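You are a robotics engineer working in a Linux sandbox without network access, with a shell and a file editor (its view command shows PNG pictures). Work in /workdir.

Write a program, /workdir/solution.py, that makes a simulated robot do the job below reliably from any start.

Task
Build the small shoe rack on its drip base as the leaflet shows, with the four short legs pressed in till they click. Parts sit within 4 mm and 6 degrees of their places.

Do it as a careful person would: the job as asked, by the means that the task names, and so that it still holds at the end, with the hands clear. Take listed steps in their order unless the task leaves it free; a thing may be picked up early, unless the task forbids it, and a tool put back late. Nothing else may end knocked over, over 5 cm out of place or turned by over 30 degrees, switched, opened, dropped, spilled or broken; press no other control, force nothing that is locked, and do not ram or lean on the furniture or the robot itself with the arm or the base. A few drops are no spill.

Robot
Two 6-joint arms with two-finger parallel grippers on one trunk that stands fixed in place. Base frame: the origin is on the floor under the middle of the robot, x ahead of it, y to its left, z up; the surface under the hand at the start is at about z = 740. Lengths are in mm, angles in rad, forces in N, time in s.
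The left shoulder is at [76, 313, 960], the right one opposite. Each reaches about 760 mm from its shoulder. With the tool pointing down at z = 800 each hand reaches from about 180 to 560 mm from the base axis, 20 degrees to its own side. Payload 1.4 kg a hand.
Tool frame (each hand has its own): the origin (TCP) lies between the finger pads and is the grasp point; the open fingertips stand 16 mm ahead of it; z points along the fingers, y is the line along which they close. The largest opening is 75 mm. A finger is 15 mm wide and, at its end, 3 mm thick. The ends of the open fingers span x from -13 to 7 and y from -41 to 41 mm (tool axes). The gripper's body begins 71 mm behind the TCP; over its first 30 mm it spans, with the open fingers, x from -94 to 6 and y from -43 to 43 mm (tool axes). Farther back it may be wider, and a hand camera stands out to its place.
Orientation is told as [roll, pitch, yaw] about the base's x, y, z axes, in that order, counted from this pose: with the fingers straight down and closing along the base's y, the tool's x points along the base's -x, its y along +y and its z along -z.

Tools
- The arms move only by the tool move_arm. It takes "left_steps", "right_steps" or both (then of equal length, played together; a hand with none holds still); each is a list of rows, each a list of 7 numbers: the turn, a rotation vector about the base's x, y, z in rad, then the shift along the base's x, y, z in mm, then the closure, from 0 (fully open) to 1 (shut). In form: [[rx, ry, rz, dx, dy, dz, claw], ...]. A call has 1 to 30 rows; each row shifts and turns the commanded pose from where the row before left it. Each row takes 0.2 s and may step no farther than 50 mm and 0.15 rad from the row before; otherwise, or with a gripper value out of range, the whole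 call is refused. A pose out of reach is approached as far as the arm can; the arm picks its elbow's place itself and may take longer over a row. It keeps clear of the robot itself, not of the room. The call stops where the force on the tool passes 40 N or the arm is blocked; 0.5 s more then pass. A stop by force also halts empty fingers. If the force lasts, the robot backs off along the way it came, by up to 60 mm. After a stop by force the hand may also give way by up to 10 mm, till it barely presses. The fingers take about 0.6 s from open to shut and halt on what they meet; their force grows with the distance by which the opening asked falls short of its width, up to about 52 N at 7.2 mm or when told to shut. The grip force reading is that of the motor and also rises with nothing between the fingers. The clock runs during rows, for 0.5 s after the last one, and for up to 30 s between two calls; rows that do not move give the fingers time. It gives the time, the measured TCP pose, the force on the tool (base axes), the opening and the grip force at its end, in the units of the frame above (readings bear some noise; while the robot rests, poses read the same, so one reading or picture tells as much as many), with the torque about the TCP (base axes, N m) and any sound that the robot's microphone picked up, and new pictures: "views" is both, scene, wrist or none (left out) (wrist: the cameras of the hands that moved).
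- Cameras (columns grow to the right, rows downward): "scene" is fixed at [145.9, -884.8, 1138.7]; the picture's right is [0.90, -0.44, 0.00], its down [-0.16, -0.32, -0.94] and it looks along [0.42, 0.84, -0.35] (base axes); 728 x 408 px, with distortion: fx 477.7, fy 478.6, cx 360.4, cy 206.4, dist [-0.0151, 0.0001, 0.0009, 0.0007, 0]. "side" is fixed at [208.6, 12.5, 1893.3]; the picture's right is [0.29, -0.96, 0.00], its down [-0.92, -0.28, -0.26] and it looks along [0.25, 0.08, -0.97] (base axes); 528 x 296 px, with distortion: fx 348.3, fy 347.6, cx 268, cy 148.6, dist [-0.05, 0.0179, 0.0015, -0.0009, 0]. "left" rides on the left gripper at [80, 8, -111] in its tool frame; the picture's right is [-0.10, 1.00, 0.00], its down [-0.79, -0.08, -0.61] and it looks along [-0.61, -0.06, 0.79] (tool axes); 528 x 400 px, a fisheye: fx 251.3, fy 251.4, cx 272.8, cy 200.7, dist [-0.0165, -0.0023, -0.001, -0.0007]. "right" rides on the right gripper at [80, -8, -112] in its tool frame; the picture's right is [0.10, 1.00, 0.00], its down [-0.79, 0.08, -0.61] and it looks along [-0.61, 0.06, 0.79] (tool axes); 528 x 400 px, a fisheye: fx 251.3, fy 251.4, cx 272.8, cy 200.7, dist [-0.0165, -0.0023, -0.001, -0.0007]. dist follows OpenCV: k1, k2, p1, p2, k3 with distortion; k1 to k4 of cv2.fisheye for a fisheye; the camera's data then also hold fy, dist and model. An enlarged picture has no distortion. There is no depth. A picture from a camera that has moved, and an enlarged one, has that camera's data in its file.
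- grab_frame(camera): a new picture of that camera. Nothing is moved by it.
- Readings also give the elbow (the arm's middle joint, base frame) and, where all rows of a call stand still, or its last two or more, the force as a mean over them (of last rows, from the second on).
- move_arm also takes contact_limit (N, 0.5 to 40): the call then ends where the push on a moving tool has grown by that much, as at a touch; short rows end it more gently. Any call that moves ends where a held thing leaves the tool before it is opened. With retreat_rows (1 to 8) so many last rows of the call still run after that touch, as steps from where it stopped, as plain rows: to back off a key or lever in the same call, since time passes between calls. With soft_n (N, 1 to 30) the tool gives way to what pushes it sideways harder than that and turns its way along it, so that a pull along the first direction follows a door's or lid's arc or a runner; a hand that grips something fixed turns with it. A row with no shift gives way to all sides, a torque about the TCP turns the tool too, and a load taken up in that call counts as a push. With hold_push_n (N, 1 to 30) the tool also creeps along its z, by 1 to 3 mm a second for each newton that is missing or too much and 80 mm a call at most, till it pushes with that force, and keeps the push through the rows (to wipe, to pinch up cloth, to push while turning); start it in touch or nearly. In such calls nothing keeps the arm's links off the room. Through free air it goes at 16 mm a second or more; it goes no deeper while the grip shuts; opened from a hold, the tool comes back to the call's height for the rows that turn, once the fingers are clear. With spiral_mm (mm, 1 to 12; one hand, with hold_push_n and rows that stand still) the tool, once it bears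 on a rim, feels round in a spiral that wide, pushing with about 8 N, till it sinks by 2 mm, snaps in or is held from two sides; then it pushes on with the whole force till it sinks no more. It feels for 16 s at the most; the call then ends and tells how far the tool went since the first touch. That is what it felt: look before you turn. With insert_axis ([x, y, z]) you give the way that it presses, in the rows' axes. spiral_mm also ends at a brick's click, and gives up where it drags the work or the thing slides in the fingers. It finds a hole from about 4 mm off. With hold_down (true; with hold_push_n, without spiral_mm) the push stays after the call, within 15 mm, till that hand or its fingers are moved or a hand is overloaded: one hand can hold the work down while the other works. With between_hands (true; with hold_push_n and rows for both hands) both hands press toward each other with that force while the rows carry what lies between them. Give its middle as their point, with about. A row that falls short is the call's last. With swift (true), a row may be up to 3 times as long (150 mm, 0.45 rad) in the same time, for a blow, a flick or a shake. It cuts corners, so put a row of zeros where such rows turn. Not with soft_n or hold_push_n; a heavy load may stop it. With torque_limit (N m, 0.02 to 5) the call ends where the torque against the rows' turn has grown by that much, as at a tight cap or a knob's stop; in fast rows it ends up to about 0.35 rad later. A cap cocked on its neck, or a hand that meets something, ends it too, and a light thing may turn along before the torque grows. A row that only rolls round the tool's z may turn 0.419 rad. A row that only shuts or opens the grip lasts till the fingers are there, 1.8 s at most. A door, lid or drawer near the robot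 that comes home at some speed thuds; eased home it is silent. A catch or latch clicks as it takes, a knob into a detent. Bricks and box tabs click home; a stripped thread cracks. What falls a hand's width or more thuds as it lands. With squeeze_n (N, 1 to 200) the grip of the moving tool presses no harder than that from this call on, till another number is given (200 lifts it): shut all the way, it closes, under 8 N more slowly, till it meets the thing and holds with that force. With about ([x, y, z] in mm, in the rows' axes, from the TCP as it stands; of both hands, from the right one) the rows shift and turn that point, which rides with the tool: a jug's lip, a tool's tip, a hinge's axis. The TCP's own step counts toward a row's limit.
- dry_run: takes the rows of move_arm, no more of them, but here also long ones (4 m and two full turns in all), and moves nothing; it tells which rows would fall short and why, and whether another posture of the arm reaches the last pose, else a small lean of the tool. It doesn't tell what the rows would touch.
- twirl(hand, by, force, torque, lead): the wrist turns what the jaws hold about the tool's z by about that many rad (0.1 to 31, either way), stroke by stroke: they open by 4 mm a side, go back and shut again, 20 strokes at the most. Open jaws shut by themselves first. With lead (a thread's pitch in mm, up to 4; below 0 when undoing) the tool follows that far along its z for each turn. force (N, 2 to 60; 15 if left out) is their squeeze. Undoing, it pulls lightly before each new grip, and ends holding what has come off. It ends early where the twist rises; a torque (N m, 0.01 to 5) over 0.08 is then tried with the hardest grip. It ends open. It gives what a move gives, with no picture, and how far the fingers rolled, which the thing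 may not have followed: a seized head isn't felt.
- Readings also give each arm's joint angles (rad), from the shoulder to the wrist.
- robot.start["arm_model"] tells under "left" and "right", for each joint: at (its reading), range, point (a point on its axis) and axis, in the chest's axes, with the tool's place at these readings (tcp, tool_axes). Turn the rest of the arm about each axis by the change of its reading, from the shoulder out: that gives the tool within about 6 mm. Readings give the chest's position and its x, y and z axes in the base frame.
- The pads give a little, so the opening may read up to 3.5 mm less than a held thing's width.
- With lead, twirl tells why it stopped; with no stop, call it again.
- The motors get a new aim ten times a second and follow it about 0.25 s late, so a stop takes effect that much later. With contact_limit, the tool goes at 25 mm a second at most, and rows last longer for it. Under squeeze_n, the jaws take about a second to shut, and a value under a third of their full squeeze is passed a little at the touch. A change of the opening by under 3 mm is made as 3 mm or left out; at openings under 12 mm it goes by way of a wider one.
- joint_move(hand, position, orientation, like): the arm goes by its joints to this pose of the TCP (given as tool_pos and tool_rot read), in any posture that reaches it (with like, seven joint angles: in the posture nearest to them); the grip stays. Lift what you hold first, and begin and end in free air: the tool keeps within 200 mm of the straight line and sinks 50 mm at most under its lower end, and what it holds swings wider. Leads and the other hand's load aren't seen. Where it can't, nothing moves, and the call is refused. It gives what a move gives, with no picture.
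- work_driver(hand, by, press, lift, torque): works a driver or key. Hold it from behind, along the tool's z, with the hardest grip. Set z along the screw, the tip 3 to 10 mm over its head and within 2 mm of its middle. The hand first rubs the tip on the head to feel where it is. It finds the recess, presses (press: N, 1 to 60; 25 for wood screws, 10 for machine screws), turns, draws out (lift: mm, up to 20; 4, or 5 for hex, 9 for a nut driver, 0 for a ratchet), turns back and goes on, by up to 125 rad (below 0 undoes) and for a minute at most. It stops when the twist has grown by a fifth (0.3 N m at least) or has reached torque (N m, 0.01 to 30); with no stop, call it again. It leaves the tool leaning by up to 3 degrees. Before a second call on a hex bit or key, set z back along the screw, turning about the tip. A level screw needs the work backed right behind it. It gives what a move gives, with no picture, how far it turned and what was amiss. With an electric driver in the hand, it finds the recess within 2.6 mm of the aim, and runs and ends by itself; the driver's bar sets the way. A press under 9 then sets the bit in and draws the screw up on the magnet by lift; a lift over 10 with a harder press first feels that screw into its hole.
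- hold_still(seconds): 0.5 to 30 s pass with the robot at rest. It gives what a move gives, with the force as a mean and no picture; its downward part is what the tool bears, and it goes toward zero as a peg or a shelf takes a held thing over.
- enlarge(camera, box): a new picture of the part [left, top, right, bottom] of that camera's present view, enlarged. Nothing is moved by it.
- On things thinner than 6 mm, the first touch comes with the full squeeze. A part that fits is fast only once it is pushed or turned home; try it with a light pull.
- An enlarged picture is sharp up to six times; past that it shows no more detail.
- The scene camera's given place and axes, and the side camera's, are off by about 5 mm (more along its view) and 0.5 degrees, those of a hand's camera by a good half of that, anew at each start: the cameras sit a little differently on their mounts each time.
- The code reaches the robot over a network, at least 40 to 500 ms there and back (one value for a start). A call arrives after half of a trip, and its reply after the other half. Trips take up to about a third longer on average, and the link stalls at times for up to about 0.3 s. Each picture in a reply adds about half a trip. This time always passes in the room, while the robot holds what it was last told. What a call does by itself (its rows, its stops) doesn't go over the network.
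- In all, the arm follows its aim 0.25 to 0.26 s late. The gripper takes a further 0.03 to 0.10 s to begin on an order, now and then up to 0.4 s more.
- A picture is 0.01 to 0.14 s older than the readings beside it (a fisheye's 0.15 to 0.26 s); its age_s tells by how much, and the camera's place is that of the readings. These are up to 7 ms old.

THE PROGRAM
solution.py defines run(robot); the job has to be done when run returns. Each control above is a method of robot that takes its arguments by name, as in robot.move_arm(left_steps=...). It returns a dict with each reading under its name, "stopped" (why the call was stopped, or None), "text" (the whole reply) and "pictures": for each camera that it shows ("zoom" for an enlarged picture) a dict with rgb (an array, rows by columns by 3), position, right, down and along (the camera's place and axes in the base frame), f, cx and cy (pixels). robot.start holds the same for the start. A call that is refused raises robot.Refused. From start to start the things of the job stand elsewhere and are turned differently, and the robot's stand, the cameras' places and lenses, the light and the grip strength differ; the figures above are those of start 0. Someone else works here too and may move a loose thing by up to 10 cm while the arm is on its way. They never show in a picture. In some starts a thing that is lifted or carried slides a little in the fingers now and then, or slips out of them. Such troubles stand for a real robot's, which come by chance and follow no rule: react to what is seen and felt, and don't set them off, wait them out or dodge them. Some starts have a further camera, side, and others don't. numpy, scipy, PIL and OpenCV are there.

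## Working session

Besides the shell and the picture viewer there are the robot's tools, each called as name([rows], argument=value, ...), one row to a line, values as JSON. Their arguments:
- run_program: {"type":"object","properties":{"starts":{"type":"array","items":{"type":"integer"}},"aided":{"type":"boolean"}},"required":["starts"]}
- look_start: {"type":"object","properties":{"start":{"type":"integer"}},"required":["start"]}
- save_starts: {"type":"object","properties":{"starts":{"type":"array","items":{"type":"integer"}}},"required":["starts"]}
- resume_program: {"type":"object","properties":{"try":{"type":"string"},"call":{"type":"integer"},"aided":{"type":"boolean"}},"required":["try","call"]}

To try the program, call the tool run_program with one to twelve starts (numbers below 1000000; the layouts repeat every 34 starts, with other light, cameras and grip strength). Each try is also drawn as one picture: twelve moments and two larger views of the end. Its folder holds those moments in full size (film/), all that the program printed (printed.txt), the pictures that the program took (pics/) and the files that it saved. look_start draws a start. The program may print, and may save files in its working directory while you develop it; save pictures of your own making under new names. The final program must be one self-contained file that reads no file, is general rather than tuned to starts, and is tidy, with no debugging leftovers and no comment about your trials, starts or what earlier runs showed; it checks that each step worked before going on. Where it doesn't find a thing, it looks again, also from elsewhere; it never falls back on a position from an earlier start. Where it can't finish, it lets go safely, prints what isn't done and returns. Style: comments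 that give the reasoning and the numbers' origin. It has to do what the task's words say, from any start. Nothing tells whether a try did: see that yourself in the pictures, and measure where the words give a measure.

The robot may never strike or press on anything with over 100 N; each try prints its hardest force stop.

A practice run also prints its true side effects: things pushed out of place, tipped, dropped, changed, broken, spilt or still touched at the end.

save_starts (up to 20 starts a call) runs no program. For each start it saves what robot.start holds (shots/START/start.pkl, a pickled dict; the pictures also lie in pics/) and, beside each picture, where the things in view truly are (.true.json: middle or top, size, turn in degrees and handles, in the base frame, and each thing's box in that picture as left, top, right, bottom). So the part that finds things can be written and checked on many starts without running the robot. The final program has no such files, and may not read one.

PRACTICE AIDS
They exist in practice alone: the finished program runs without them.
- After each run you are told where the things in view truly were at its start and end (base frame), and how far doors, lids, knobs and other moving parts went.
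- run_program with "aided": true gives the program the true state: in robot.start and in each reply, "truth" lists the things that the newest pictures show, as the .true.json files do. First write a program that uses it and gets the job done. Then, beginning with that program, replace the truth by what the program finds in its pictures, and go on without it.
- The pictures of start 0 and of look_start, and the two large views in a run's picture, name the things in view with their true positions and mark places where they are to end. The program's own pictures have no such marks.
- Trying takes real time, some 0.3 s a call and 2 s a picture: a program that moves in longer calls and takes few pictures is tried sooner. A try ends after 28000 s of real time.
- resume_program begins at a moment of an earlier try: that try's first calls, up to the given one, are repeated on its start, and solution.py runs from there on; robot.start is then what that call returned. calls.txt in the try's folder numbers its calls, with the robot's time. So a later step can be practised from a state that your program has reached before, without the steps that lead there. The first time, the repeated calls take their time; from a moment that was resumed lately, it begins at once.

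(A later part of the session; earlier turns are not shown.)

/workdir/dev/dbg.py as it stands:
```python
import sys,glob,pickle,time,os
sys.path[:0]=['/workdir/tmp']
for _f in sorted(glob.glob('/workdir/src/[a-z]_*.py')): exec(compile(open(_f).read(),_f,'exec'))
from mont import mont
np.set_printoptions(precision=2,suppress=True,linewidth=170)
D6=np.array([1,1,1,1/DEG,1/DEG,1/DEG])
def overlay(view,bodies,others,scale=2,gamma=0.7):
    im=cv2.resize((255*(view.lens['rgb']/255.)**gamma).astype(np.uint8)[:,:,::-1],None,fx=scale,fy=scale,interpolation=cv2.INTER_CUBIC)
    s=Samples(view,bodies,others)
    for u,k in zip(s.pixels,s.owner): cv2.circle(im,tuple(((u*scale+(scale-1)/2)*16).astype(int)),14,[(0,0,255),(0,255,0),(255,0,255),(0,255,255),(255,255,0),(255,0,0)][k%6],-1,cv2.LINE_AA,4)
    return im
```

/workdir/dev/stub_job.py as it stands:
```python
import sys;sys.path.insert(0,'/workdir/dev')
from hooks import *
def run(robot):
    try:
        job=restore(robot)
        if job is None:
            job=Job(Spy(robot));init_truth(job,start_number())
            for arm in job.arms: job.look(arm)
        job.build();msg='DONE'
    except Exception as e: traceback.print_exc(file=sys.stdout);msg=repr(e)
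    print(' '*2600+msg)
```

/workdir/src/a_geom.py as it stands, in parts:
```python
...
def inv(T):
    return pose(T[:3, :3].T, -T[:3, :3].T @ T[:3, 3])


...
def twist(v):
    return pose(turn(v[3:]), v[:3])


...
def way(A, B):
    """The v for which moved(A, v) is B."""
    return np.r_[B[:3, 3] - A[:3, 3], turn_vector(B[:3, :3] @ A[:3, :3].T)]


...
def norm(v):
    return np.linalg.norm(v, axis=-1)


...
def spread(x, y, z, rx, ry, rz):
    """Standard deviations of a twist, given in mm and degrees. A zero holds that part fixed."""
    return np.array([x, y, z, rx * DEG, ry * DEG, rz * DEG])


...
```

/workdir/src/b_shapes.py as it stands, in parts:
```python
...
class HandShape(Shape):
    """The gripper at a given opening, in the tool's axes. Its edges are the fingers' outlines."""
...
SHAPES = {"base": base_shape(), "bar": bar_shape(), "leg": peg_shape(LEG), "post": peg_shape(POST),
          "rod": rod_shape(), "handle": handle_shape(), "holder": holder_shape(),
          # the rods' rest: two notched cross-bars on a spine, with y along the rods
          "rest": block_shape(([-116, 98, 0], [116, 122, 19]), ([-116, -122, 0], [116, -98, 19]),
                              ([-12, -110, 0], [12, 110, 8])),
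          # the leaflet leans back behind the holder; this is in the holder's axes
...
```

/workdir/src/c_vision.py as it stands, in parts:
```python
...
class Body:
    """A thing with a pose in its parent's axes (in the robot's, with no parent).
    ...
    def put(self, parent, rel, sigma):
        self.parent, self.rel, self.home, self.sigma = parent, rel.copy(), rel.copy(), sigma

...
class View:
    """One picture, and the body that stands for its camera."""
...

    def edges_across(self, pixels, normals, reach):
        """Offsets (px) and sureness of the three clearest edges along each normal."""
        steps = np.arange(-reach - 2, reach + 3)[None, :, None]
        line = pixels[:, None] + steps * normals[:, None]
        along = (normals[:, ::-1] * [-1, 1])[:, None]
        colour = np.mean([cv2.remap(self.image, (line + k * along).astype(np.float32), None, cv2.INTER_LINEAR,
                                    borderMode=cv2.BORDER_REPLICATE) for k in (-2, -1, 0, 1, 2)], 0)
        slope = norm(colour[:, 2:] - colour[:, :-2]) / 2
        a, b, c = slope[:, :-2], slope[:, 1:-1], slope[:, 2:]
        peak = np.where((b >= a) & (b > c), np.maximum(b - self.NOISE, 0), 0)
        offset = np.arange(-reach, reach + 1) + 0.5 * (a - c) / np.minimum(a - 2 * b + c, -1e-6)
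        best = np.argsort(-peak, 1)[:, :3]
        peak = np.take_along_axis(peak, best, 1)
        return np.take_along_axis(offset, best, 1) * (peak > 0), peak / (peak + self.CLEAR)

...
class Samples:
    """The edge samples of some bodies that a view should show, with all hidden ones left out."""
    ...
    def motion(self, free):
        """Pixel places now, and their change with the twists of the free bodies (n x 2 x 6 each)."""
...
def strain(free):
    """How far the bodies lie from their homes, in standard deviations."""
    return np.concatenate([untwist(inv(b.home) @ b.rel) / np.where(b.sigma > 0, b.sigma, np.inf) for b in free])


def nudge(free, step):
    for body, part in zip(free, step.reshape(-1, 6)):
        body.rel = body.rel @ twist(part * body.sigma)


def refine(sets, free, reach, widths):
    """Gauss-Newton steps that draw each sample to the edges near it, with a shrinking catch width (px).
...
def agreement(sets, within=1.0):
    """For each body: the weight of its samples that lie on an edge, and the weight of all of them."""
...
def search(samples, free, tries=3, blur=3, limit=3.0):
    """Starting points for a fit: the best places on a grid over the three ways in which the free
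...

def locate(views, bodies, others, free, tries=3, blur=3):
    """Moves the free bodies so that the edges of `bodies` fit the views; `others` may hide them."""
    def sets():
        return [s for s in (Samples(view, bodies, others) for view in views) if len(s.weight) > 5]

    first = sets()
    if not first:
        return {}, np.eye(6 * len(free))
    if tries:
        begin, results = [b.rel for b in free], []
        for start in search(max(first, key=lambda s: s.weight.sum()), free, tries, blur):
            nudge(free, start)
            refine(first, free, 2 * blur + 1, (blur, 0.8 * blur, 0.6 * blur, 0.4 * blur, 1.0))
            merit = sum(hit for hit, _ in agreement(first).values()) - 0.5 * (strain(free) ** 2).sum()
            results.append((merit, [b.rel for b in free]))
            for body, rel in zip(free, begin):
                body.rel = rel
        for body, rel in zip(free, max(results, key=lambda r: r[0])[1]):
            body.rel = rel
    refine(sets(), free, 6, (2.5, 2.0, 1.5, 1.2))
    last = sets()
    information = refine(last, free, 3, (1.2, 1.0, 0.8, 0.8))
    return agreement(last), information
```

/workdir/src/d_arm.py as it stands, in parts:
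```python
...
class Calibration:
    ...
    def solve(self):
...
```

```bash
cd /workdir && cp dev/stub_job.py solution.py && cp src/c_vision.py tmp/c_vision_old.py && python3 - <<'EOF'
p='src/c_vision.py';s=open(p).read()
s=s.replace('''    def edges_across(self, pixels, normals, reach):
        """Offsets (px) and sureness of the three clearest edges along each normal."""''','''    def edges_across(self, pixels, normals, reach):
        """Offsets (px) and sureness of the clearest edges along each normal."""''')
s=s.replace("best = np.argsort(-peak, 1)[:, :3]","best = np.argsort(-peak, 1)[:, :3 + reach // 6]")
s=s[:s.index("def locate(")]+'''def scatter(sets, free, count=100, catch=5.0):
    """Parallel edges can hold a fit in a wrong place. This starts many fits at once, on a linear model,
    from places about `catch` px around the present one, and gives the step to the best of them."""
    rng, parts = np.random.default_rng(0), []
    for s in sets:
        pixels, J = s.motion(free)
        keep = np.argsort(-s.weight * rng.random(len(pixels)))[:400]
        offset, sure = s.view.edges_across(pixels[keep], s.normals[keep], 22)
        parts.append(((J * s.normals[:, :, None]).sum(1)[keep], offset, np.minimum(3 * sure, 1), s.weight[keep]))
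    J, offset, sure, weight = (np.concatenate(part).astype(np.float32) for part in zip(*parts))
    now, one = strain(free), np.eye(6 * len(free))
    room = np.linalg.inv(one / 1.5**2 + J.T @ (J * weight[:, None]) / weight.sum() / catch**2)
    steps = rng.normal(size=(count, len(one))) @ np.linalg.cholesky(room).T * np.linspace(0, 1, count)[:, None] ** 0.3
    for width in (3.0, 2.2, 1.6, 1.2, 1.0, 1.0, None):
        miss = offset - (steps @ J.T).astype(np.float32)[..., None]
        pull = sure * np.exp(-0.5 * (miss / (width or 1.0)) ** 2)
        hold = weight * pull.max(2)
        if width is None:
            return steps[np.argmax(hold.sum(1) - ((now + steps) ** 2).sum(1))]
        g = (hold * (pull * miss).sum(2) / (pull.sum(2) + 0.05)) @ J / width**2 - now - steps
        steps = steps + np.linalg.solve(one + (J.T * hold[:, None]) @ J / width**2, g[..., None])[..., 0]


def locate(views, bodies, others, free, tries=3, blur=3, rounds=2):
    """Moves the free bodies so that the edges of `bodies` fit the views; `others` may hide them."""
    def sets():
        return [s for s in (Samples(view, bodies, others) for view in views) if len(s.weight) > 5]

    seen = sets()
    if seen and tries:
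        begin, results = [b.rel for b in free], []
        for start in search(max(seen, key=lambda s: s.weight.sum()), free, tries, blur):
            nudge(free, start)
            refine(seen, free, 2 * blur + 1, (blur, 0.8 * blur, 0.6 * blur, 0.4 * blur, 1.0))
            merit = sum(hit for hit, _ in agreement(seen).values()) - (strain(free) ** 2).sum()
            results.append((merit, [b.rel for b in free]))
            for body, rel in zip(free, begin):
                body.rel = rel
        for body, rel in zip(free, max(results, key=lambda r: r[0])[1]):
            body.rel = rel
        seen = sets()
    for _ in range(rounds if seen else 0):
        nudge(free, scatter(seen, free))
        refine(seen, free, 4, (1.5, 1.2))
    seen = sets()
    return (refine(seen, free, 3, (1.2, 1.0, 0.8, 0.8)), agreement(seen))[::-1]
'''
open(p,'w').write(s)
EOF
cat > dev/rec.py <<'EOF'
from dbg import *
def load(f):
    d=pickle.load(open(f,'rb'));hand=Body('hand',HandShape(d['width']),None,d['hand']);eye=Body('eye',None,hand,d['eye'])
    B=[Body(k,SHAPES[k],None,T) for k,T,p in d['things']]
    V=[View({**p,'rgb':cv2.imdecode(p['rgb'],1)},eye) for p in d['pics']]
    held=None if d['held'] is None else B[d['held']]
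    if held: held.put(hand,inv(hand.pose)@held.pose,np.zeros(6))
    return d,hand,[b for b in B if len(b.shape.edges)],V,held
EOF
cat > dev/t16.py <<'EOF'
from rec import *
old={};exec(open('/workdir/src/a_geom.py').read()+open('/workdir/src/b_shapes.py').read()+open('/workdir/tmp/c_vision_old.py').read(),old)
files=sorted(glob.glob('/workdir/runs/016_*/ov/*.pkl'))[int(sys.argv[1])::8];rng=np.random.default_rng(1);res=[];tt=np.zeros(2)
for f in files:
    d,hand,B,V,held=load(f);world=[b for b in B if b is not held];T0=hand.rel.copy();out=[]
    for n in range(3):
        T=T0@twist(rng.normal(0,1,6)*spread(2.5,2.5,2.5,.7,.7,.7))
        for m,L in enumerate((old['locate'],locate)):
            hand.put(None,T,spread(3,3,3,.9,.9,.9));t=time.time();sc,_=L(V[:1],world,B+[hand],[hand]);tt[m]+=time.time()-t
            out.append((sum(h for h,_ in sc.values()),hand.rel.copy(),m))
    best=max(out,key=lambda o:o[0]);e=[norm(way(best[1],o[1])[:3]) for o in out];e0=norm(way(best[1],T0)[:3])
    res.append(e+[e0])
    if max(e[1::2])>1.5: print(f[14:],np.round(e,1),round(e0,1),[int(o[0]) for o in out])
res=np.array(res);print(len(res),'old bad',(res[:,0:6:2]>1.5).mean(),'new bad',(res[:,1:6:2]>1.5).mean(),'recorded bad',(res[:,6]>1.5).mean(),tt/len(res)/3)
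EOF
cd dev; export OMP_NUM_THREADS=1 OPENBLAS_NUM_THREADS=1; python3 t16.py 0 & python3 t16.py 3; wait
```

```text
016_start1/ov/108.pkl [1.8 2.7 0.8 0.4 0.3 0. ] 1.2 [352, 327, 372, 375, 364, 377]
016_start15/ov/072.pkl [0.  0.  1.4 7.5 7.7 7.7] 0.1 [364, 364, 359, 350, 363, 362]
016_start28/ov/012.pkl [0.  0.4 2.7 0.2 0.9 2. ] 0.8 [231, 230, 220, 230, 212, 230]
016_start5/ov/073.pkl [0.9 2.3 7.7 0.  0.2 0.1] 1.1 [281, 283, 283, 289, 285, 289]
45 old bad 0.08148148148148149 new bad 0.037037037037037035 recorded bad 0.022222222222222223 [0.07 0.12]
016_start1/ov/001.pkl [2.3 0.  3.5 3.3 3.  3. ] 3.6 [469, 475, 474, 472, 472, 472]
016_start1/ov/105.pkl [4.2 5.  3.9 4.4 0.  0.3] 3.8 [108, 108, 105, 106, 114, 114]
016_start15/ov/061.pkl [0.4 0.1 0.  0.1 0.8 1.8] 0.9 [308, 310, 310, 309, 309, 306]
016_start28/ov/001.pkl [0.  0.5 2.4 2.2 2.9 0.4] 2.7 [462, 460, 458, 461, 451, 459]
016_start5/ov/054.pkl [2.4 4.1 3.2 3.  0.  2.8] 1.1 [147, 166, 164, 166, 173, 168]
016_start5/ov/078.pkl [1.8 0.  5.  5.  4.9 5. ] 4.4 [289, 310, 291, 291, 304, 291]
016_start7/ov/005.pkl [0.  0.  2.2 2.1 0.5 0.5] 0.9 [76, 76, 75, 75, 76, 76]
46 old bad 0.15942028985507245 new bad 0.08695652173913043 recorded bad 0.15217391304347827 [0.08 0.12]
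```

```bash
cd /workdir; ls -la . src dev tmp | head -120; wc -l src/* dev/*.py
```

```text
.:
total 40
drwxr-xr-x  9 agent agent 4096 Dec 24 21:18 .
drwxr-xr-x 22 root  root  4096 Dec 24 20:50 ..
drwxr-xr-x  3 agent agent 4096 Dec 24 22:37 dev
drwxr-xr-x  2 agent agent 4096 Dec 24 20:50 pics
drwxr-xr-x 35 agent agent 4096 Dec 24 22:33 runs
drwxr-xr-x 36 agent agent 4096 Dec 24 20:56 shots
-rw-r--r--  1 agent agent  382 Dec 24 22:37 solution.py
drwxr-xr-x  2 agent agent 4096 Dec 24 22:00 src
drwxr-xr-x  3 agent agent 4096 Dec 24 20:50 start0
drwxr-xr-x  3 agent agent 4096 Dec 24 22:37 tmp

dev:
total 128
drwxr-xr-x 3 agent agent 4096 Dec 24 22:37 .
drwxr-xr-x 9 agent agent 4096 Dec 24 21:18 ..
drwxr-xr-x 2 agent agent 4096 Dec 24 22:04 __pycache__
-rw-r--r-- 1 agent agent  707 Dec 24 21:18 dbg.py
-rw-r--r-- 1 agent agent 4951 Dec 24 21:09 eng.py
-rw-r--r-- 1 agent agent 4051 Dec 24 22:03 hooks.py
-rw-r--r-- 1 agent agent 4301 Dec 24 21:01 kin.py
-rw-r--r-- 1 agent agent 1019 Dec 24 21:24 lay.py
-rw-r--r-- 1 agent agent 1642 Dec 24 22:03 paper.py
-rw-r--r-- 1 agent agent  465 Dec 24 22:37 rec.py
-rw-r--r-- 1 agent agent 5527 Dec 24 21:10 shp.py
-rw-r--r-- 1 agent agent  382 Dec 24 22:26 stub_job.py
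-rw-r--r-- 1 agent agent 1951 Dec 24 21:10 t1.py
-rw-r--r-- 1 agent agent  780 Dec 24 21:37 t10.py
-rw-r--r-- 1 agent agent  626 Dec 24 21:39 t11.py
-rw-r--r-- 1 agent agent  751 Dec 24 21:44 t12.py
-rw-r--r-- 1 agent agent 1137 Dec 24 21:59 t13.py
-rw-r--r-- 1 agent agent  112 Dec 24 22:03 t14.py
-rw-r--r-- 1 agent agent  401 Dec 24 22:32 t15.py
-rw-r--r-- 1 agent agent 1114 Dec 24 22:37 t16.py
-rw-r--r-- 1 agent agent 2992 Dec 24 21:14 t2.py
-rw-r--r-- 1 agent agent 1075 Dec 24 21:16 t3.py
-rw-r--r-- 1 agent agent 1813 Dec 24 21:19 t4.py
-rw-r--r-- 1 agent agent 2388 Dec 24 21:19 t5.py
-rw-r--r-- 1 agent agent 2088 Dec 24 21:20 t6.py
-rw-r--r-- 1 agent agent 1265 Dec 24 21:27 t7.py
-rw-r--r-- 1 agent agent 1313 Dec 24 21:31 t8.py
-rw-r--r-- 1 agent agent  338 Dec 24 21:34 t9.py
-rw-r--r-- 1 agent agent 1756 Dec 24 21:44 wrap.py

src:
total 92
drwxr-xr-x 2 agent agent  4096 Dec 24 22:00 .
drwxr-xr-x 9 agent agent  4096 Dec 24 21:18 ..
-rw-r--r-- 1 agent agent  6089 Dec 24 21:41 a_geom.py
-rw-r--r-- 1 agent agent 13605 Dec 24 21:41 b_shapes.py
-rw-r--r-- 1 agent agent 13285 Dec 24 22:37 c_vision.py
-rw-r--r-- 1 agent agent  9770 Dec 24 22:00 d_arm.py
-rw-r--r-- 1 agent agent 12172 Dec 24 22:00 e_plan.py
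-rw-r--r-- 1 agent agent 16734 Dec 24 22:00 g_job.py

tmp:
total 6248
drwxr-xr-x 3 agent agent    4096 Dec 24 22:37 .
drwxr-xr-x 9 agent agent    4096 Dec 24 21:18 ..
drwxr-xr-x 2 agent agent    4096 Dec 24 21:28 __pycache__
-rw-r--r-- 1 agent agent 2522136 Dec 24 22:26 a.png
-rw-r--r-- 1 agent agent 3731233 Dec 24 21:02 b.png
-rw-r--r-- 1 agent agent   11747 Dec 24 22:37 c_vision_old.py
-rw-r--r-- 1 agent agent   64057 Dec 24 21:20 cal.pkl
-rw-r--r-- 1 agent agent    1061 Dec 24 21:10 g.pkl
-rw-r--r-- 1 agent agent    1058 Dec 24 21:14 g2.pkl
-rw-r--r-- 1 agent agent     799 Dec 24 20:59 kin0.py
-rw-r--r-- 1 agent agent   27911 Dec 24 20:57 layouts.txt
-rw-r--r-- 1 agent agent     810 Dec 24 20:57 mont.py
-rw-r--r-- 1 agent agent    1863 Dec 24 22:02 p1.txt
-rw-r--r-- 1 agent agent    1836 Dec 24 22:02 p2.txt
   175 src/a_geom.py
   261 src/b_shapes.py
   256 src/c_vision.py
   193 src/d_arm.py
   217 src/e_plan.py
   322 src/g_job.py
    11 dev/dbg.py
    90 dev/eng.py
    72 dev/hooks.py
    95 dev/kin.py
    17 dev/lay.py
    29 dev/paper.py
     8 dev/rec.py
    96 dev/shp.py
    11 dev/stub_job.py
    23 dev/t1.py
    12 dev/t10.py
    11 dev/t11.py
    15 dev/t12.py
    21 dev/t13.py
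     3 dev/t14.py
     6 dev/t15.py
    14 dev/t16.py
    41 dev/t2.py
    17 dev/t3.py
    30 dev/t4.py
    37 dev/t5.py
    37 dev/t6.py
    23 dev/t7.py
    22 dev/t8.py
     5 dev/t9.py
    24 dev/wrap.py
  2194 total
```

```bash
cd /workdir; cat src/a_geom.py src/b_shapes.py
```

```text
import itertools
import cv2
import numpy as np
from scipy.sparse.csgraph import dijkstra
from scipy.spatial.distance import cdist
from scipy.spatial.transform import Rotation

# ------------------------------------------------------------------------------------------------
# Poses: 4 x 4 matrices, in mm and rad. A twist is a small change: [shift, turn] in a thing's axes.
# ------------------------------------------------------------------------------------------------
DEG = np.pi / 180
EX, EY, EZ = np.eye(3)
DOWN = np.diag([-1.0, 1.0, -1.0])  # the tool's axes with the fingers straight down
TABLE = 740.0                      # height of the table top, from the robot's description


def rot_x(a):
    return np.array([[1, 0, 0], [0, np.cos(a), -np.sin(a)], [0, np.sin(a), np.cos(a)]])


def rot_y(a):
    return np.array([[np.cos(a), 0, np.sin(a)], [0, 1, 0], [-np.sin(a), 0, np.cos(a)]])


def rot_z(a):
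    return np.array([[np.cos(a), -np.sin(a), 0], [np.sin(a), np.cos(a), 0], [0, 0, 1]])


def turn(vector):
    return Rotation.from_rotvec(np.array(vector, float)).as_matrix()


def turn_vector(R):
    return Rotation.from_matrix(R).as_rotvec()


def pose(R=None, p=None):
    T = np.eye(4)
    if R is not None:
        T[:3, :3] = R
    if p is not None:
        T[:3, 3] = p
    return T


def shift(x, y, z):
    return pose(p=[x, y, z])


def on_table(x, y, yaw):
    return pose(rot_z(yaw), [x, y, TABLE])


def inv(T):
    return pose(T[:3, :3].T, -T[:3, :3].T @ T[:3, 3])


def apply(T, points):
    return np.asarray(points, float) @ T[:3, :3].T + T[:3, 3]


def twist(v):
    return pose(turn(v[3:]), v[:3])


def untwist(T):
    return np.r_[T[:3, 3], turn_vector(T[:3, :3])]


def moved(T, v):
    """Poses shifted by v[:3] and turned by v[3:] about their own origins, both in the robot's axes."""
    T = T.copy()
    T[..., :3, :3] = turn(v[..., 3:]) @ T[..., :3, :3]
    T[..., :3, 3] += v[..., :3]
    return T


def way(A, B):
    """The v for which moved(A, v) is B."""
    return np.r_[B[:3, 3] - A[:3, 3], turn_vector(B[:3, :3] @ A[:3, :3].T)]


def raised(T, height):
    return shift(0, 0, height) @ T


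def norm(v):
    return np.linalg.norm(v, axis=-1)


def unit(v):
    v = np.asarray(v, float)
    return v / (norm(v)[..., None] + 1e-12)


def yaw_of(T):
    return np.arctan2(T[1, 0], T[0, 0])


def wrap(a, period=2 * np.pi):
    return (a + period / 2) % period - period / 2


def spread(x, y, z, rx, ry, rz):
    """Standard deviations of a twist, given in mm and degrees. A zero holds that part fixed."""
    return np.array([x, y, z, rx * DEG, ry * DEG, rz * DEG])


def aim(yaw, tilt, roll=0.0):
    """Tool axes: the fingers lean by tilt toward the heading yaw, and by roll across it."""
    return rot_z(yaw) @ rot_y(-tilt) @ rot_x(roll) @ DOWN


# ------------------------------------------------------------------------------------------------
# The arm. Link lengths and ranges are those of robot.start["arm_model"]. Joint order here: yaw,
# shoulder, elbow, wrist pitch, wrist yaw, roll, with the same signs on both arms.
# ------------------------------------------------------------------------------------------------
SIDE = {"left": 1, "right": -1}
UPPER_ARM, FOREARM, FOREARM_RISE = 264.0, np.hypot(245, 60), np.arctan2(60, 245)
JOINT_AXES = 2, 1, 1, 1, 0, 2
JOINT_LOW = np.array([-2.58, -1.536, FOREARM_RISE + 0.25, -1.536, -1.536, -2.059])  # elbow kept bent
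JOINT_HIGH = np.array([2.58, 2.059, 3.054, 1.536, 1.536, 2.059])


def arm_foot(side):
    return np.array([60.0, 300.0 * SIDE[side], 960.0])


def arm_frames(q, side):
    """Frames of the six joints and, last, of the tool, for one set of joint angles or a stack."""
    places = arm_foot(side), [20, 0, 0], [0, 0, UPPER_ARM], [245, 0, 60], [0, 0, -74], [0, 0, 0]
    angles, links = q - np.array([0, 0, 1, 1, 0, 0]) * np.pi / 2, []
    for k, (place, axis) in enumerate(zip(places, JOINT_AXES)):
        link, i, j = np.tile(shift(*place), angles.shape[:-1] + (1, 1)), (axis + 1) % 3, (axis + 2) % 3
        link[..., i, i] = link[..., j, j] = np.cos(angles[..., k])
        link[..., j, i], link[..., i, j] = np.sin(angles[..., k]), -np.sin(angles[..., k])
        links.append(link)
    return list(itertools.accumulate(links + [pose(DOWN, [-44, 0, -166.3])], np.matmul))


def jacobian(frames):
    """The tool's shift and turn (rows) for one rad of each joint (columns)."""
    axes = np.stack([F[..., :3, k] for F, k in zip(frames, JOINT_AXES)], -1)
    levers = np.stack([frames[-1][..., :3, 3] - F[..., :3, 3] for F in frames[:6]], -1)
    return np.concatenate([np.cross(axes, levers, axis=-2), axes], -2)


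def forward(q, side):
    return arm_frames(q, side)[-1]


def inverse(T, side):
    """Joint angles for one tool pose or a stack of them. Out of reach, the elbow comes out straight."""
    x, z = T[..., :3, 0], T[..., :3, 2]
    wrist = T[..., :3, 3] - 166.3 * z - 44 * x - arm_foot(side)
    yaw = np.arctan2(wrist[..., 1], wrist[..., 0])
    c, s = np.cos(yaw), np.sin(yaw)
    z_out, z_across = c * z[..., 0] + s * z[..., 1], c * z[..., 1] - s * z[..., 0]
    x_out, x_across = c * x[..., 0] + s * x[..., 1], c * x[..., 1] - s * x[..., 0]
    wrist_yaw = np.arcsin(np.clip(z_across, -1, 1))
    pitch = np.arctan2(-z_out, -z[..., 2])
    cp, sp = np.cos(pitch), np.sin(pitch)
    roll = np.arctan2(-np.cos(wrist_yaw) * x_across - np.sin(wrist_yaw) * (sp * x_out + cp * x[..., 2]),
                      sp * x[..., 2] - cp * x_out)
    out, up = np.hypot(wrist[..., 0], wrist[..., 1]) - 20 + 74 * sp, wrist[..., 2] + 74 * cp
    bend = np.arccos(np.clip((out**2 + up**2 - UPPER_ARM**2 - FOREARM**2) / (2 * UPPER_ARM * FOREARM), -1, 1))
    shoulder = np.arctan2(out, up) - np.arctan2(FOREARM * np.sin(bend), UPPER_ARM + FOREARM * np.cos(bend))
    elbow = bend + FOREARM_RISE
    return np.stack([yaw, shoulder, elbow, pitch + np.pi - shoulder - elbow, wrist_yaw, roll], -1)


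def read_pose(reply, side):
    roll, pitch, yaw = reply[side + "_tool_rot"]
    return pose(rot_z(yaw) @ rot_y(pitch) @ rot_x(roll) @ DOWN, reply[side + "_tool_pos"])


# ------------------------------------------------------------------------------------------------
# Shapes. Overall sizes are the parts' stated ones; the details were measured in enlarged pictures.
# ------------------------------------------------------------------------------------------------
SOCKET_X, SOCKET_Y = 155.0, 70.0   # sockets of the base, from its middle; bars and handles span 2 x 70
BOSS_TOP = 28.0
LEG, POST, PEG_R = 60.0, 130.0, 6.0
BAR_HEIGHT, POCKET_FLOOR, POCKET_PITCH = 44.0, 24.0, 40.0
ROD, ROD_R, ROD_PITCH = 317.0, 5.0, 38.0
HOOP_TOP, HOOP_R, HOOP_BEND, HOOP_PEG = 67.0, 7.3, 20.0, 24.0
HOLDER_TOP, HOLDER_FLOOR = 22.0, 6.0
HOLDER_ROWS = {"leg": -90.0, "post": 90.0, "handle": (-35.0, 30.0)}


class Shape:
    """A thing as sample points on its edges (to fit pictures) and as solids (to hide and to hit).

    A sample holds: place, direction of the edge, radius (0 for a sharp edge; else the place lies on
    the axis of a tube and the sign picks one of its two outlines), length in mm, weight.
    """

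    def __init__(self):
        self.edges, self.tubes, self.boxes = np.zeros((0, 9)), np.zeros((0, 7)), np.zeros((0, 2, 3))

    def _add(self, places, directions, radius, length, weight):
        n = len(places)
        rows = np.c_[places, np.broadcast_to(directions, (n, 3)), np.tile([radius, length, weight], (n, 1))]
        self.edges = np.r_[self.edges, rows]

    def line(self, a, b, n, weight=1.0, radius=0.0):
        a, b = np.array(a, float), np.array(b, float)
        self._add(a + np.outer((np.arange(n) + 0.5) / n, b - a), unit(b - a), radius, norm(b - a) / n, weight)

    def ring(self, middle, radius, n, weight=1.0, axes=(EX, EY)):
        t = np.arange(n) * 2 * np.pi / n
        self._add(np.array(middle) + radius * np.c_[np.cos(t), np.sin(t)] @ axes,
                  np.c_[-np.sin(t), np.cos(t)] @ axes, 0, 2 * np.pi * radius / n, weight)

    def tube(self, a, b, radius, n, weight=1.0, short=0.0):
        """The solid ends `short` before b, so that it doesn't hide the mouth of a socket there."""
        for sign in (1, -1):
            self.line(a, b, n, weight, sign * radius)
        self.tubes = np.r_[self.tubes, [np.r_[a, b - short * unit(np.subtract(b, a)), radius]]]

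    def box(self, a, b):
        self.boxes = np.r_[self.boxes, [[np.minimum(a, b), np.maximum(a, b)]]]

    def finish(self, balls=()):
        """Adds the bounds, and balls (x, y, z, radius) that stand for the thing while it is carried."""
        ends = self.tubes[:, :6].reshape(-1, 2, 3)
        pad = self.tubes[:, None, 6:] * np.sqrt(1 - unit(ends[:, 1:] - ends[:, :1]) ** 2)
        corners = np.r_[ends - pad, ends + pad, self.boxes].reshape(-1, 3)
        self.low, self.high = corners.min(0), corners.max(0)
        self.balls = np.array([np.r_[a + (b - a) * along / norm(b - a), r] for (a, b), r in zip(ends, self.tubes[:, 6])
                               for along in np.linspace(min(r, norm(b - a) / 2), max(norm(b - a) - r, norm(b - a) / 2),
                                                        1 + int(norm(b - a) / 12))] + list(balls))
        return self

    def outline(self, eye):
        """The samples' places as seen from eye: a tube's outline depends on the line of sight."""
        place, along, radius = self.edges[:, :3], self.edges[:, 3:6], self.edges[:, 6:7]
        out = eye - place
        out -= along * (out * along).sum(1, keepdims=True)
        sine = np.minimum(abs(radius) / (norm(out)[:, None] + 1e-9), 1)
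        out = unit(out)
        return place + abs(radius) * sine * out + radius * np.sqrt(1 - sine**2) * np.cross(along, out)

    def hides(self, eye, points, skin=0.3):
        """Which points lie behind the solids, shrunk by skin so that they don't hide their own edges."""
        hidden = np.zeros(len(points), bool)
        reach, rays = norm(points - eye) - 0.8, unit(points - eye) + 1e-9
        a, b = (self.low - eye) / rays, (self.high - eye) / rays
        near = np.maximum(np.minimum(a, b).max(1), 0) < np.minimum(np.maximum(a, b).min(1), reach)
        reach, rays = reach[near, None], rays[near]
        a, b = (self.boxes[:, 0] + skin - eye) / rays[:, None], (self.boxes[:, 1] - skin - eye) / rays[:, None]
        hit = (np.maximum(np.minimum(a, b).max(2), 0) < np.minimum(np.maximum(a, b).min(2), reach)).any(1)
        axis, start = self.tubes[:, 3:6] - self.tubes[:, :3], eye - self.tubes[:, :3]
        length, axis = norm(axis), unit(axis)
        height, slope = (start * axis).sum(1), rays @ axis.T
        A, B = 1 - slope**2 + 1e-9, rays @ start.T - height * slope
        root = B * B - A * ((start**2).sum(1) - height**2 - (self.tubes[:, 6] - skin) ** 2)
        root = np.sqrt(np.maximum(root, 0))
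        a, b = (skin - height) / slope, (length - skin - height) / slope
        enter, leave = np.maximum((-B - root) / A, np.minimum(a, b)), np.minimum((root - B) / A, np.maximum(a, b))
        hidden[near] = hit | (np.maximum(enter, 0) < np.minimum(leave, reach)).any(1)
        return hidden

    def distance(self, points):
        """Distance of each point from the solids; below zero inside."""
        q = np.maximum(self.boxes[:, 0] - points[:, None], points[:, None] - self.boxes[:, 1])
        to_boxes = norm(np.maximum(q, 0)) + np.minimum(q.max(2), 0)
        axis, start = self.tubes[:, 3:6] - self.tubes[:, :3], points[:, None] - self.tubes[:, :3]
        length, height = norm(axis), (start * unit(axis)).sum(2)
        out = np.sqrt(np.maximum((start**2).sum(2) - height**2, 0)) - self.tubes[:, 6]
        over = np.maximum(-height, height - length)
        to_tubes = np.hypot(np.maximum(out, 0), np.maximum(over, 0)) + np.minimum(np.maximum(out, over), 0)
        return np.c_[to_boxes, to_tubes].min(1)


def base_shape(rim=14.0, wall=5.0, floor=8.0, inset=0.4, boss=12.0, hole=6.3, cone=7.9, sink=1.2):
    """Origin under the middle, x along the long side."""
    s, X, Y = Shape(), 180 - inset, 95 - inset
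    s.box([-X, -Y, 0], [X, Y, floor])
    for k in (-1, 1):
        s.box([-X, k * Y, 0], [X, k * (Y - wall), rim - 1])
        s.box([k * X, -Y, 0], [k * (X - wall), Y, rim - 1])
        for d, z, weight in ((0, inset, 1), (0, rim, 1), (wall, rim, 0.3)):
            s.line([d - X, k * (Y - d), z], [X - d, k * (Y - d), z], 44, weight)
            s.line([k * (X - d), d - Y, z], [k * (X - d), Y - d, z], 26, weight)
        for y in (-SOCKET_Y, SOCKET_Y):
            x = k * SOCKET_X
            s.tube([x, y, floor], [x, y, BOSS_TOP], boss, 5, 0.6, short=3)
            s.ring([x, y, BOSS_TOP], boss, 20, 0.8)
            s.ring([x, y, BOSS_TOP], cone, 14, 0.3)
            s.ring([x, y, BOSS_TOP - sink], hole, 14)
    return s.finish()


def bar_shape(tube=11.0, half=11.0, end=62.0, under=12.3, teeth=36.5, wall_top=35.0, wall=-5.7, gap=5.4,
              hole=6.6, sink=2.8, cone=9.3):
    """Origin under the middle, y along the bar; the three pockets open toward +x."""
    s, floor = Shape(), POCKET_FLOOR
    for y in (-SOCKET_Y, SOCKET_Y):
        s.tube([0, y, 0], [0, y, BAR_HEIGHT], tube, 12, short=4)
        s.ring([0, y, 0], tube, 20)
        s.ring([0, y, BAR_HEIGHT], tube, 20)
        s.ring([0, y, BAR_HEIGHT], cone, 14, 0.2)
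        s.ring([0, y, BAR_HEIGHT - sink], hole, 14, 0.8)
    s.box([-half, -end, under], [half, end, floor])
    s.box([-half, -end, floor], [wall, end, wall_top])
    for x, z in ((half, under), (-half, under), (-half, wall_top)):
        s.line([x, -end, z], [x, end, z], 26)
    sides = [-end]
    for y in (-POCKET_PITCH, 0, POCKET_PITCH):
        sides += [y - gap, y + gap]
        for x, z in ((half, floor), (wall, wall_top)):
            s.line([x, y - gap, z], [x, y + gap, z], 3, 0.6)
        for k in (-gap, gap):
            s.line([half, y + k, floor], [half, y + k, teeth - 2], 3, 0.5)
            s.line([half, y + k, teeth - 2], [wall, y + k, teeth - 2], 4, 0.5)
    sides.append(end)
    for a, b in zip(sides[::2], sides[1::2]):  # the teeth between the pockets, with 2 mm chamfers
        s.box([wall, a, floor], [half, b, teeth - 2])
        s.box([wall, a + 2, floor], [half, b - 2, teeth])
        s.line([half, a + 2, teeth], [half, b - 2, teeth], 5)
    return s.finish([[0, y, floor, 13] for y in np.linspace(-52, 52, 9)])


def peg_shape(length):
    """A leg or a post: origin at the lower end, z along it. Its ends have 1 mm chamfers."""
    s = Shape()
    s.tube([0, 0, 0.5], [0, 0, length - 0.5], PEG_R, int(length / 3))
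    for z in (0.5, length - 0.5):
        s.ring([0, 0, z], PEG_R - 0.1, 16)
    return s.finish()


def rod_shape():
    """Origin in the middle, y along it."""
    s = Shape()
    s.tube([0, -ROD / 2, 0], [0, ROD / 2, 0], ROD_R, 50)
    for k in (-1, 1):
        s.ring([0, k * (ROD / 2 - 0.4), 0], ROD_R - 0.1, 12, axes=(EX, EZ))
    return s.finish()


def handle_shape():
    """Origin midway between the lower ends of its two pegs, y along the grip."""
    s, t = Shape(), np.linspace(0, np.pi / 2, 7)
    for k in (-1, 1):
        y = k * SOCKET_Y
        s.tube([0, y, 0.5], [0, y, HOOP_PEG], PEG_R, 8)
        s.ring([0, y, 0.5], PEG_R - 0.1, 14)
        s.ring([0, y, HOOP_PEG], HOOP_R, 10, 0.3)
        s.tube([0, y, HOOP_PEG], [0, y, HOOP_TOP - HOOP_BEND], HOOP_R, 7)
        bend = np.c_[0 * t, y - k * HOOP_BEND * (1 - np.cos(t)), HOOP_TOP - HOOP_BEND * (1 - np.sin(t))]
        for a, b in zip(bend, bend[1:]):
            s.tube(a, b, HOOP_R, 1)
    s.tube([0, HOOP_BEND - SOCKET_Y, HOOP_TOP], [0, SOCKET_Y - HOOP_BEND, HOOP_TOP], HOOP_R, 24)
    return s.finish()


def holder_shape(X=115.0, Y=95.0):
    """The wooden block with legs, handles and posts. Origin under the middle, +x toward the posts."""
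    s = Shape()
    s.box([-X, -Y, 0], [X, Y, HOLDER_TOP])
    for k in (-1, 1):
        for z, weight in ((0, 0.4), (HOLDER_TOP, 0.8)):
            s.line([-X, k * Y, z], [X, k * Y, z], 30, weight)
            s.line([k * X, -Y, z], [k * X, Y, z], 26, weight)
    return s.finish()


def block_shape(*boxes):
    """Room that the hands keep out of; it has no edges to fit."""
    s = Shape()
    for low, high in boxes:
        s.box(low, high)
    return s.finish()


# One finger as cross-sections in the tool's axes: z, least x, most x, thickness from the pad outward.
FINGER = np.array([[16.5, -1.8, 5.2, 3.45], [0, -17.5, 5.5, 6.2], [-11, -24.1, 6, 7.7], [-20, -29.7, 6, 11.35],
                   [-40, -43.4, 6, 19.7], [-55, -68, 6, 25.5], [-63, -88, 6, 28]])
# The camera in the tool's axes, as the start's pictures report it.
MOUNT = {"left": pose(turn([-0.4965, -0.5477, 1.6016]), [80.0, 7.8, -111.8]),
         "right": pose(turn([-0.5336, -0.4839, 1.4154]), [80.0, -7.8, -111.8])}


def finger_sections(z):
    return [np.interp(-z, -FINGER[:, 0], FINGER[:, k]) for k in (1, 2, 3)]


class HandShape(Shape):
    """The gripper at a given opening, in the tool's axes. Its edges are the fingers' outlines."""

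    def __init__(self, opening, table=FINGER):
        super().__init__()
        self.half = opening / 2
        for k in (-1, 1):
            z, back, front, thick = table[:5].T
            outer, inner = np.c_[front, k * (self.half + thick), z], np.c_[back, k * self.half + 0 * z, z]
            for chain in (outer, inner):
                for a, b in zip(chain, chain[1:]):
                    self.line(a, b, int(norm(b - a) / 2))
            self.line(outer[0], outer[0] * [1, 0, 1] + [0, k * self.half, 0], 4, 3)

    def hides(self, eye, points, skin=1.5):
        """Rays are tried against the cross-sections, grown by skin, and against the body behind them."""
        z = np.r_[np.arange(17.5, -62, -3.5), -64, -72, -82, -94, -104]
        back, front, thick = finger_sections(z)
        share = (z - eye[2]) / (points[:, 2:] - eye[2] + 1e-9)
        x, y = eye[0] + share * (points[:, :1] - eye[0]), abs(eye[1] + share * (points[:, 1:2] - eye[1]))
        finger = (x > back - skin) & (y > self.half - skin) & (y < self.half + thick + skin)
        body = (z < -63) & (x > -96) & (y < max(self.half + 30, 48))
        return ((finger | body) & (x < front + skin) & (share > 0) & (share < 1)).any(1)



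def hand_balls(opening):
    """The fingers, the gripper's body, the camera on its stick and the wrist as balls: x, y, z, radius."""
    balls = []
    for z in (13.5, 8, 2, -5, -13, -22, -33, -45, -56):
        back, front, thick = finger_sections(z)
        r = max(thick / 2, 3.0)
        for x in np.linspace(back + r, front - r, 2 if z > 0 else 3):
            balls += [[x, k * (opening + thick) / 2, z, r] for k in (-1, 1)]
    balls += [[-78, k * (opening / 2 + 14), -60, 13] for k in (-1, 1)]
    balls += [[x, y, -80, 19] for x in (-78, -44, -10) for y in (-32, 0, 32)]
    balls += [[x, 0, -122, 8] for x in (10, 30, 50, 66)] + [[87, k * 5, -120, 18] for k in (-1, 1)]
    return np.array(balls + [[-44, 0, -115, 38], [-44, 0, -166, 62]], float)


SHAPES = {"base": base_shape(), "bar": bar_shape(), "leg": peg_shape(LEG), "post": peg_shape(POST),
          "rod": rod_shape(), "handle": handle_shape(), "holder": holder_shape(),
          # the rods' rest: two notched cross-bars on a spine, with y along the rods
          "rest": block_shape(([-116, 98, 0], [116, 122, 19]), ([-116, -122, 0], [116, -98, 19]),
                              ([-12, -110, 0], [12, 110, 8])),
          # the leaflet leans back behind the holder; this is in the holder's axes
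          "leaflet": block_shape(([160, -110, 0], [300, 200, 100]), ([190, -110, 0], [300, 200, 260]))}
WIDTH = {"base": 24.0, "bar": 22.0, "leg": 12.0, "post": 12.0, "rod": 10.0, "handle": 14.6}  # where they are gripped
```

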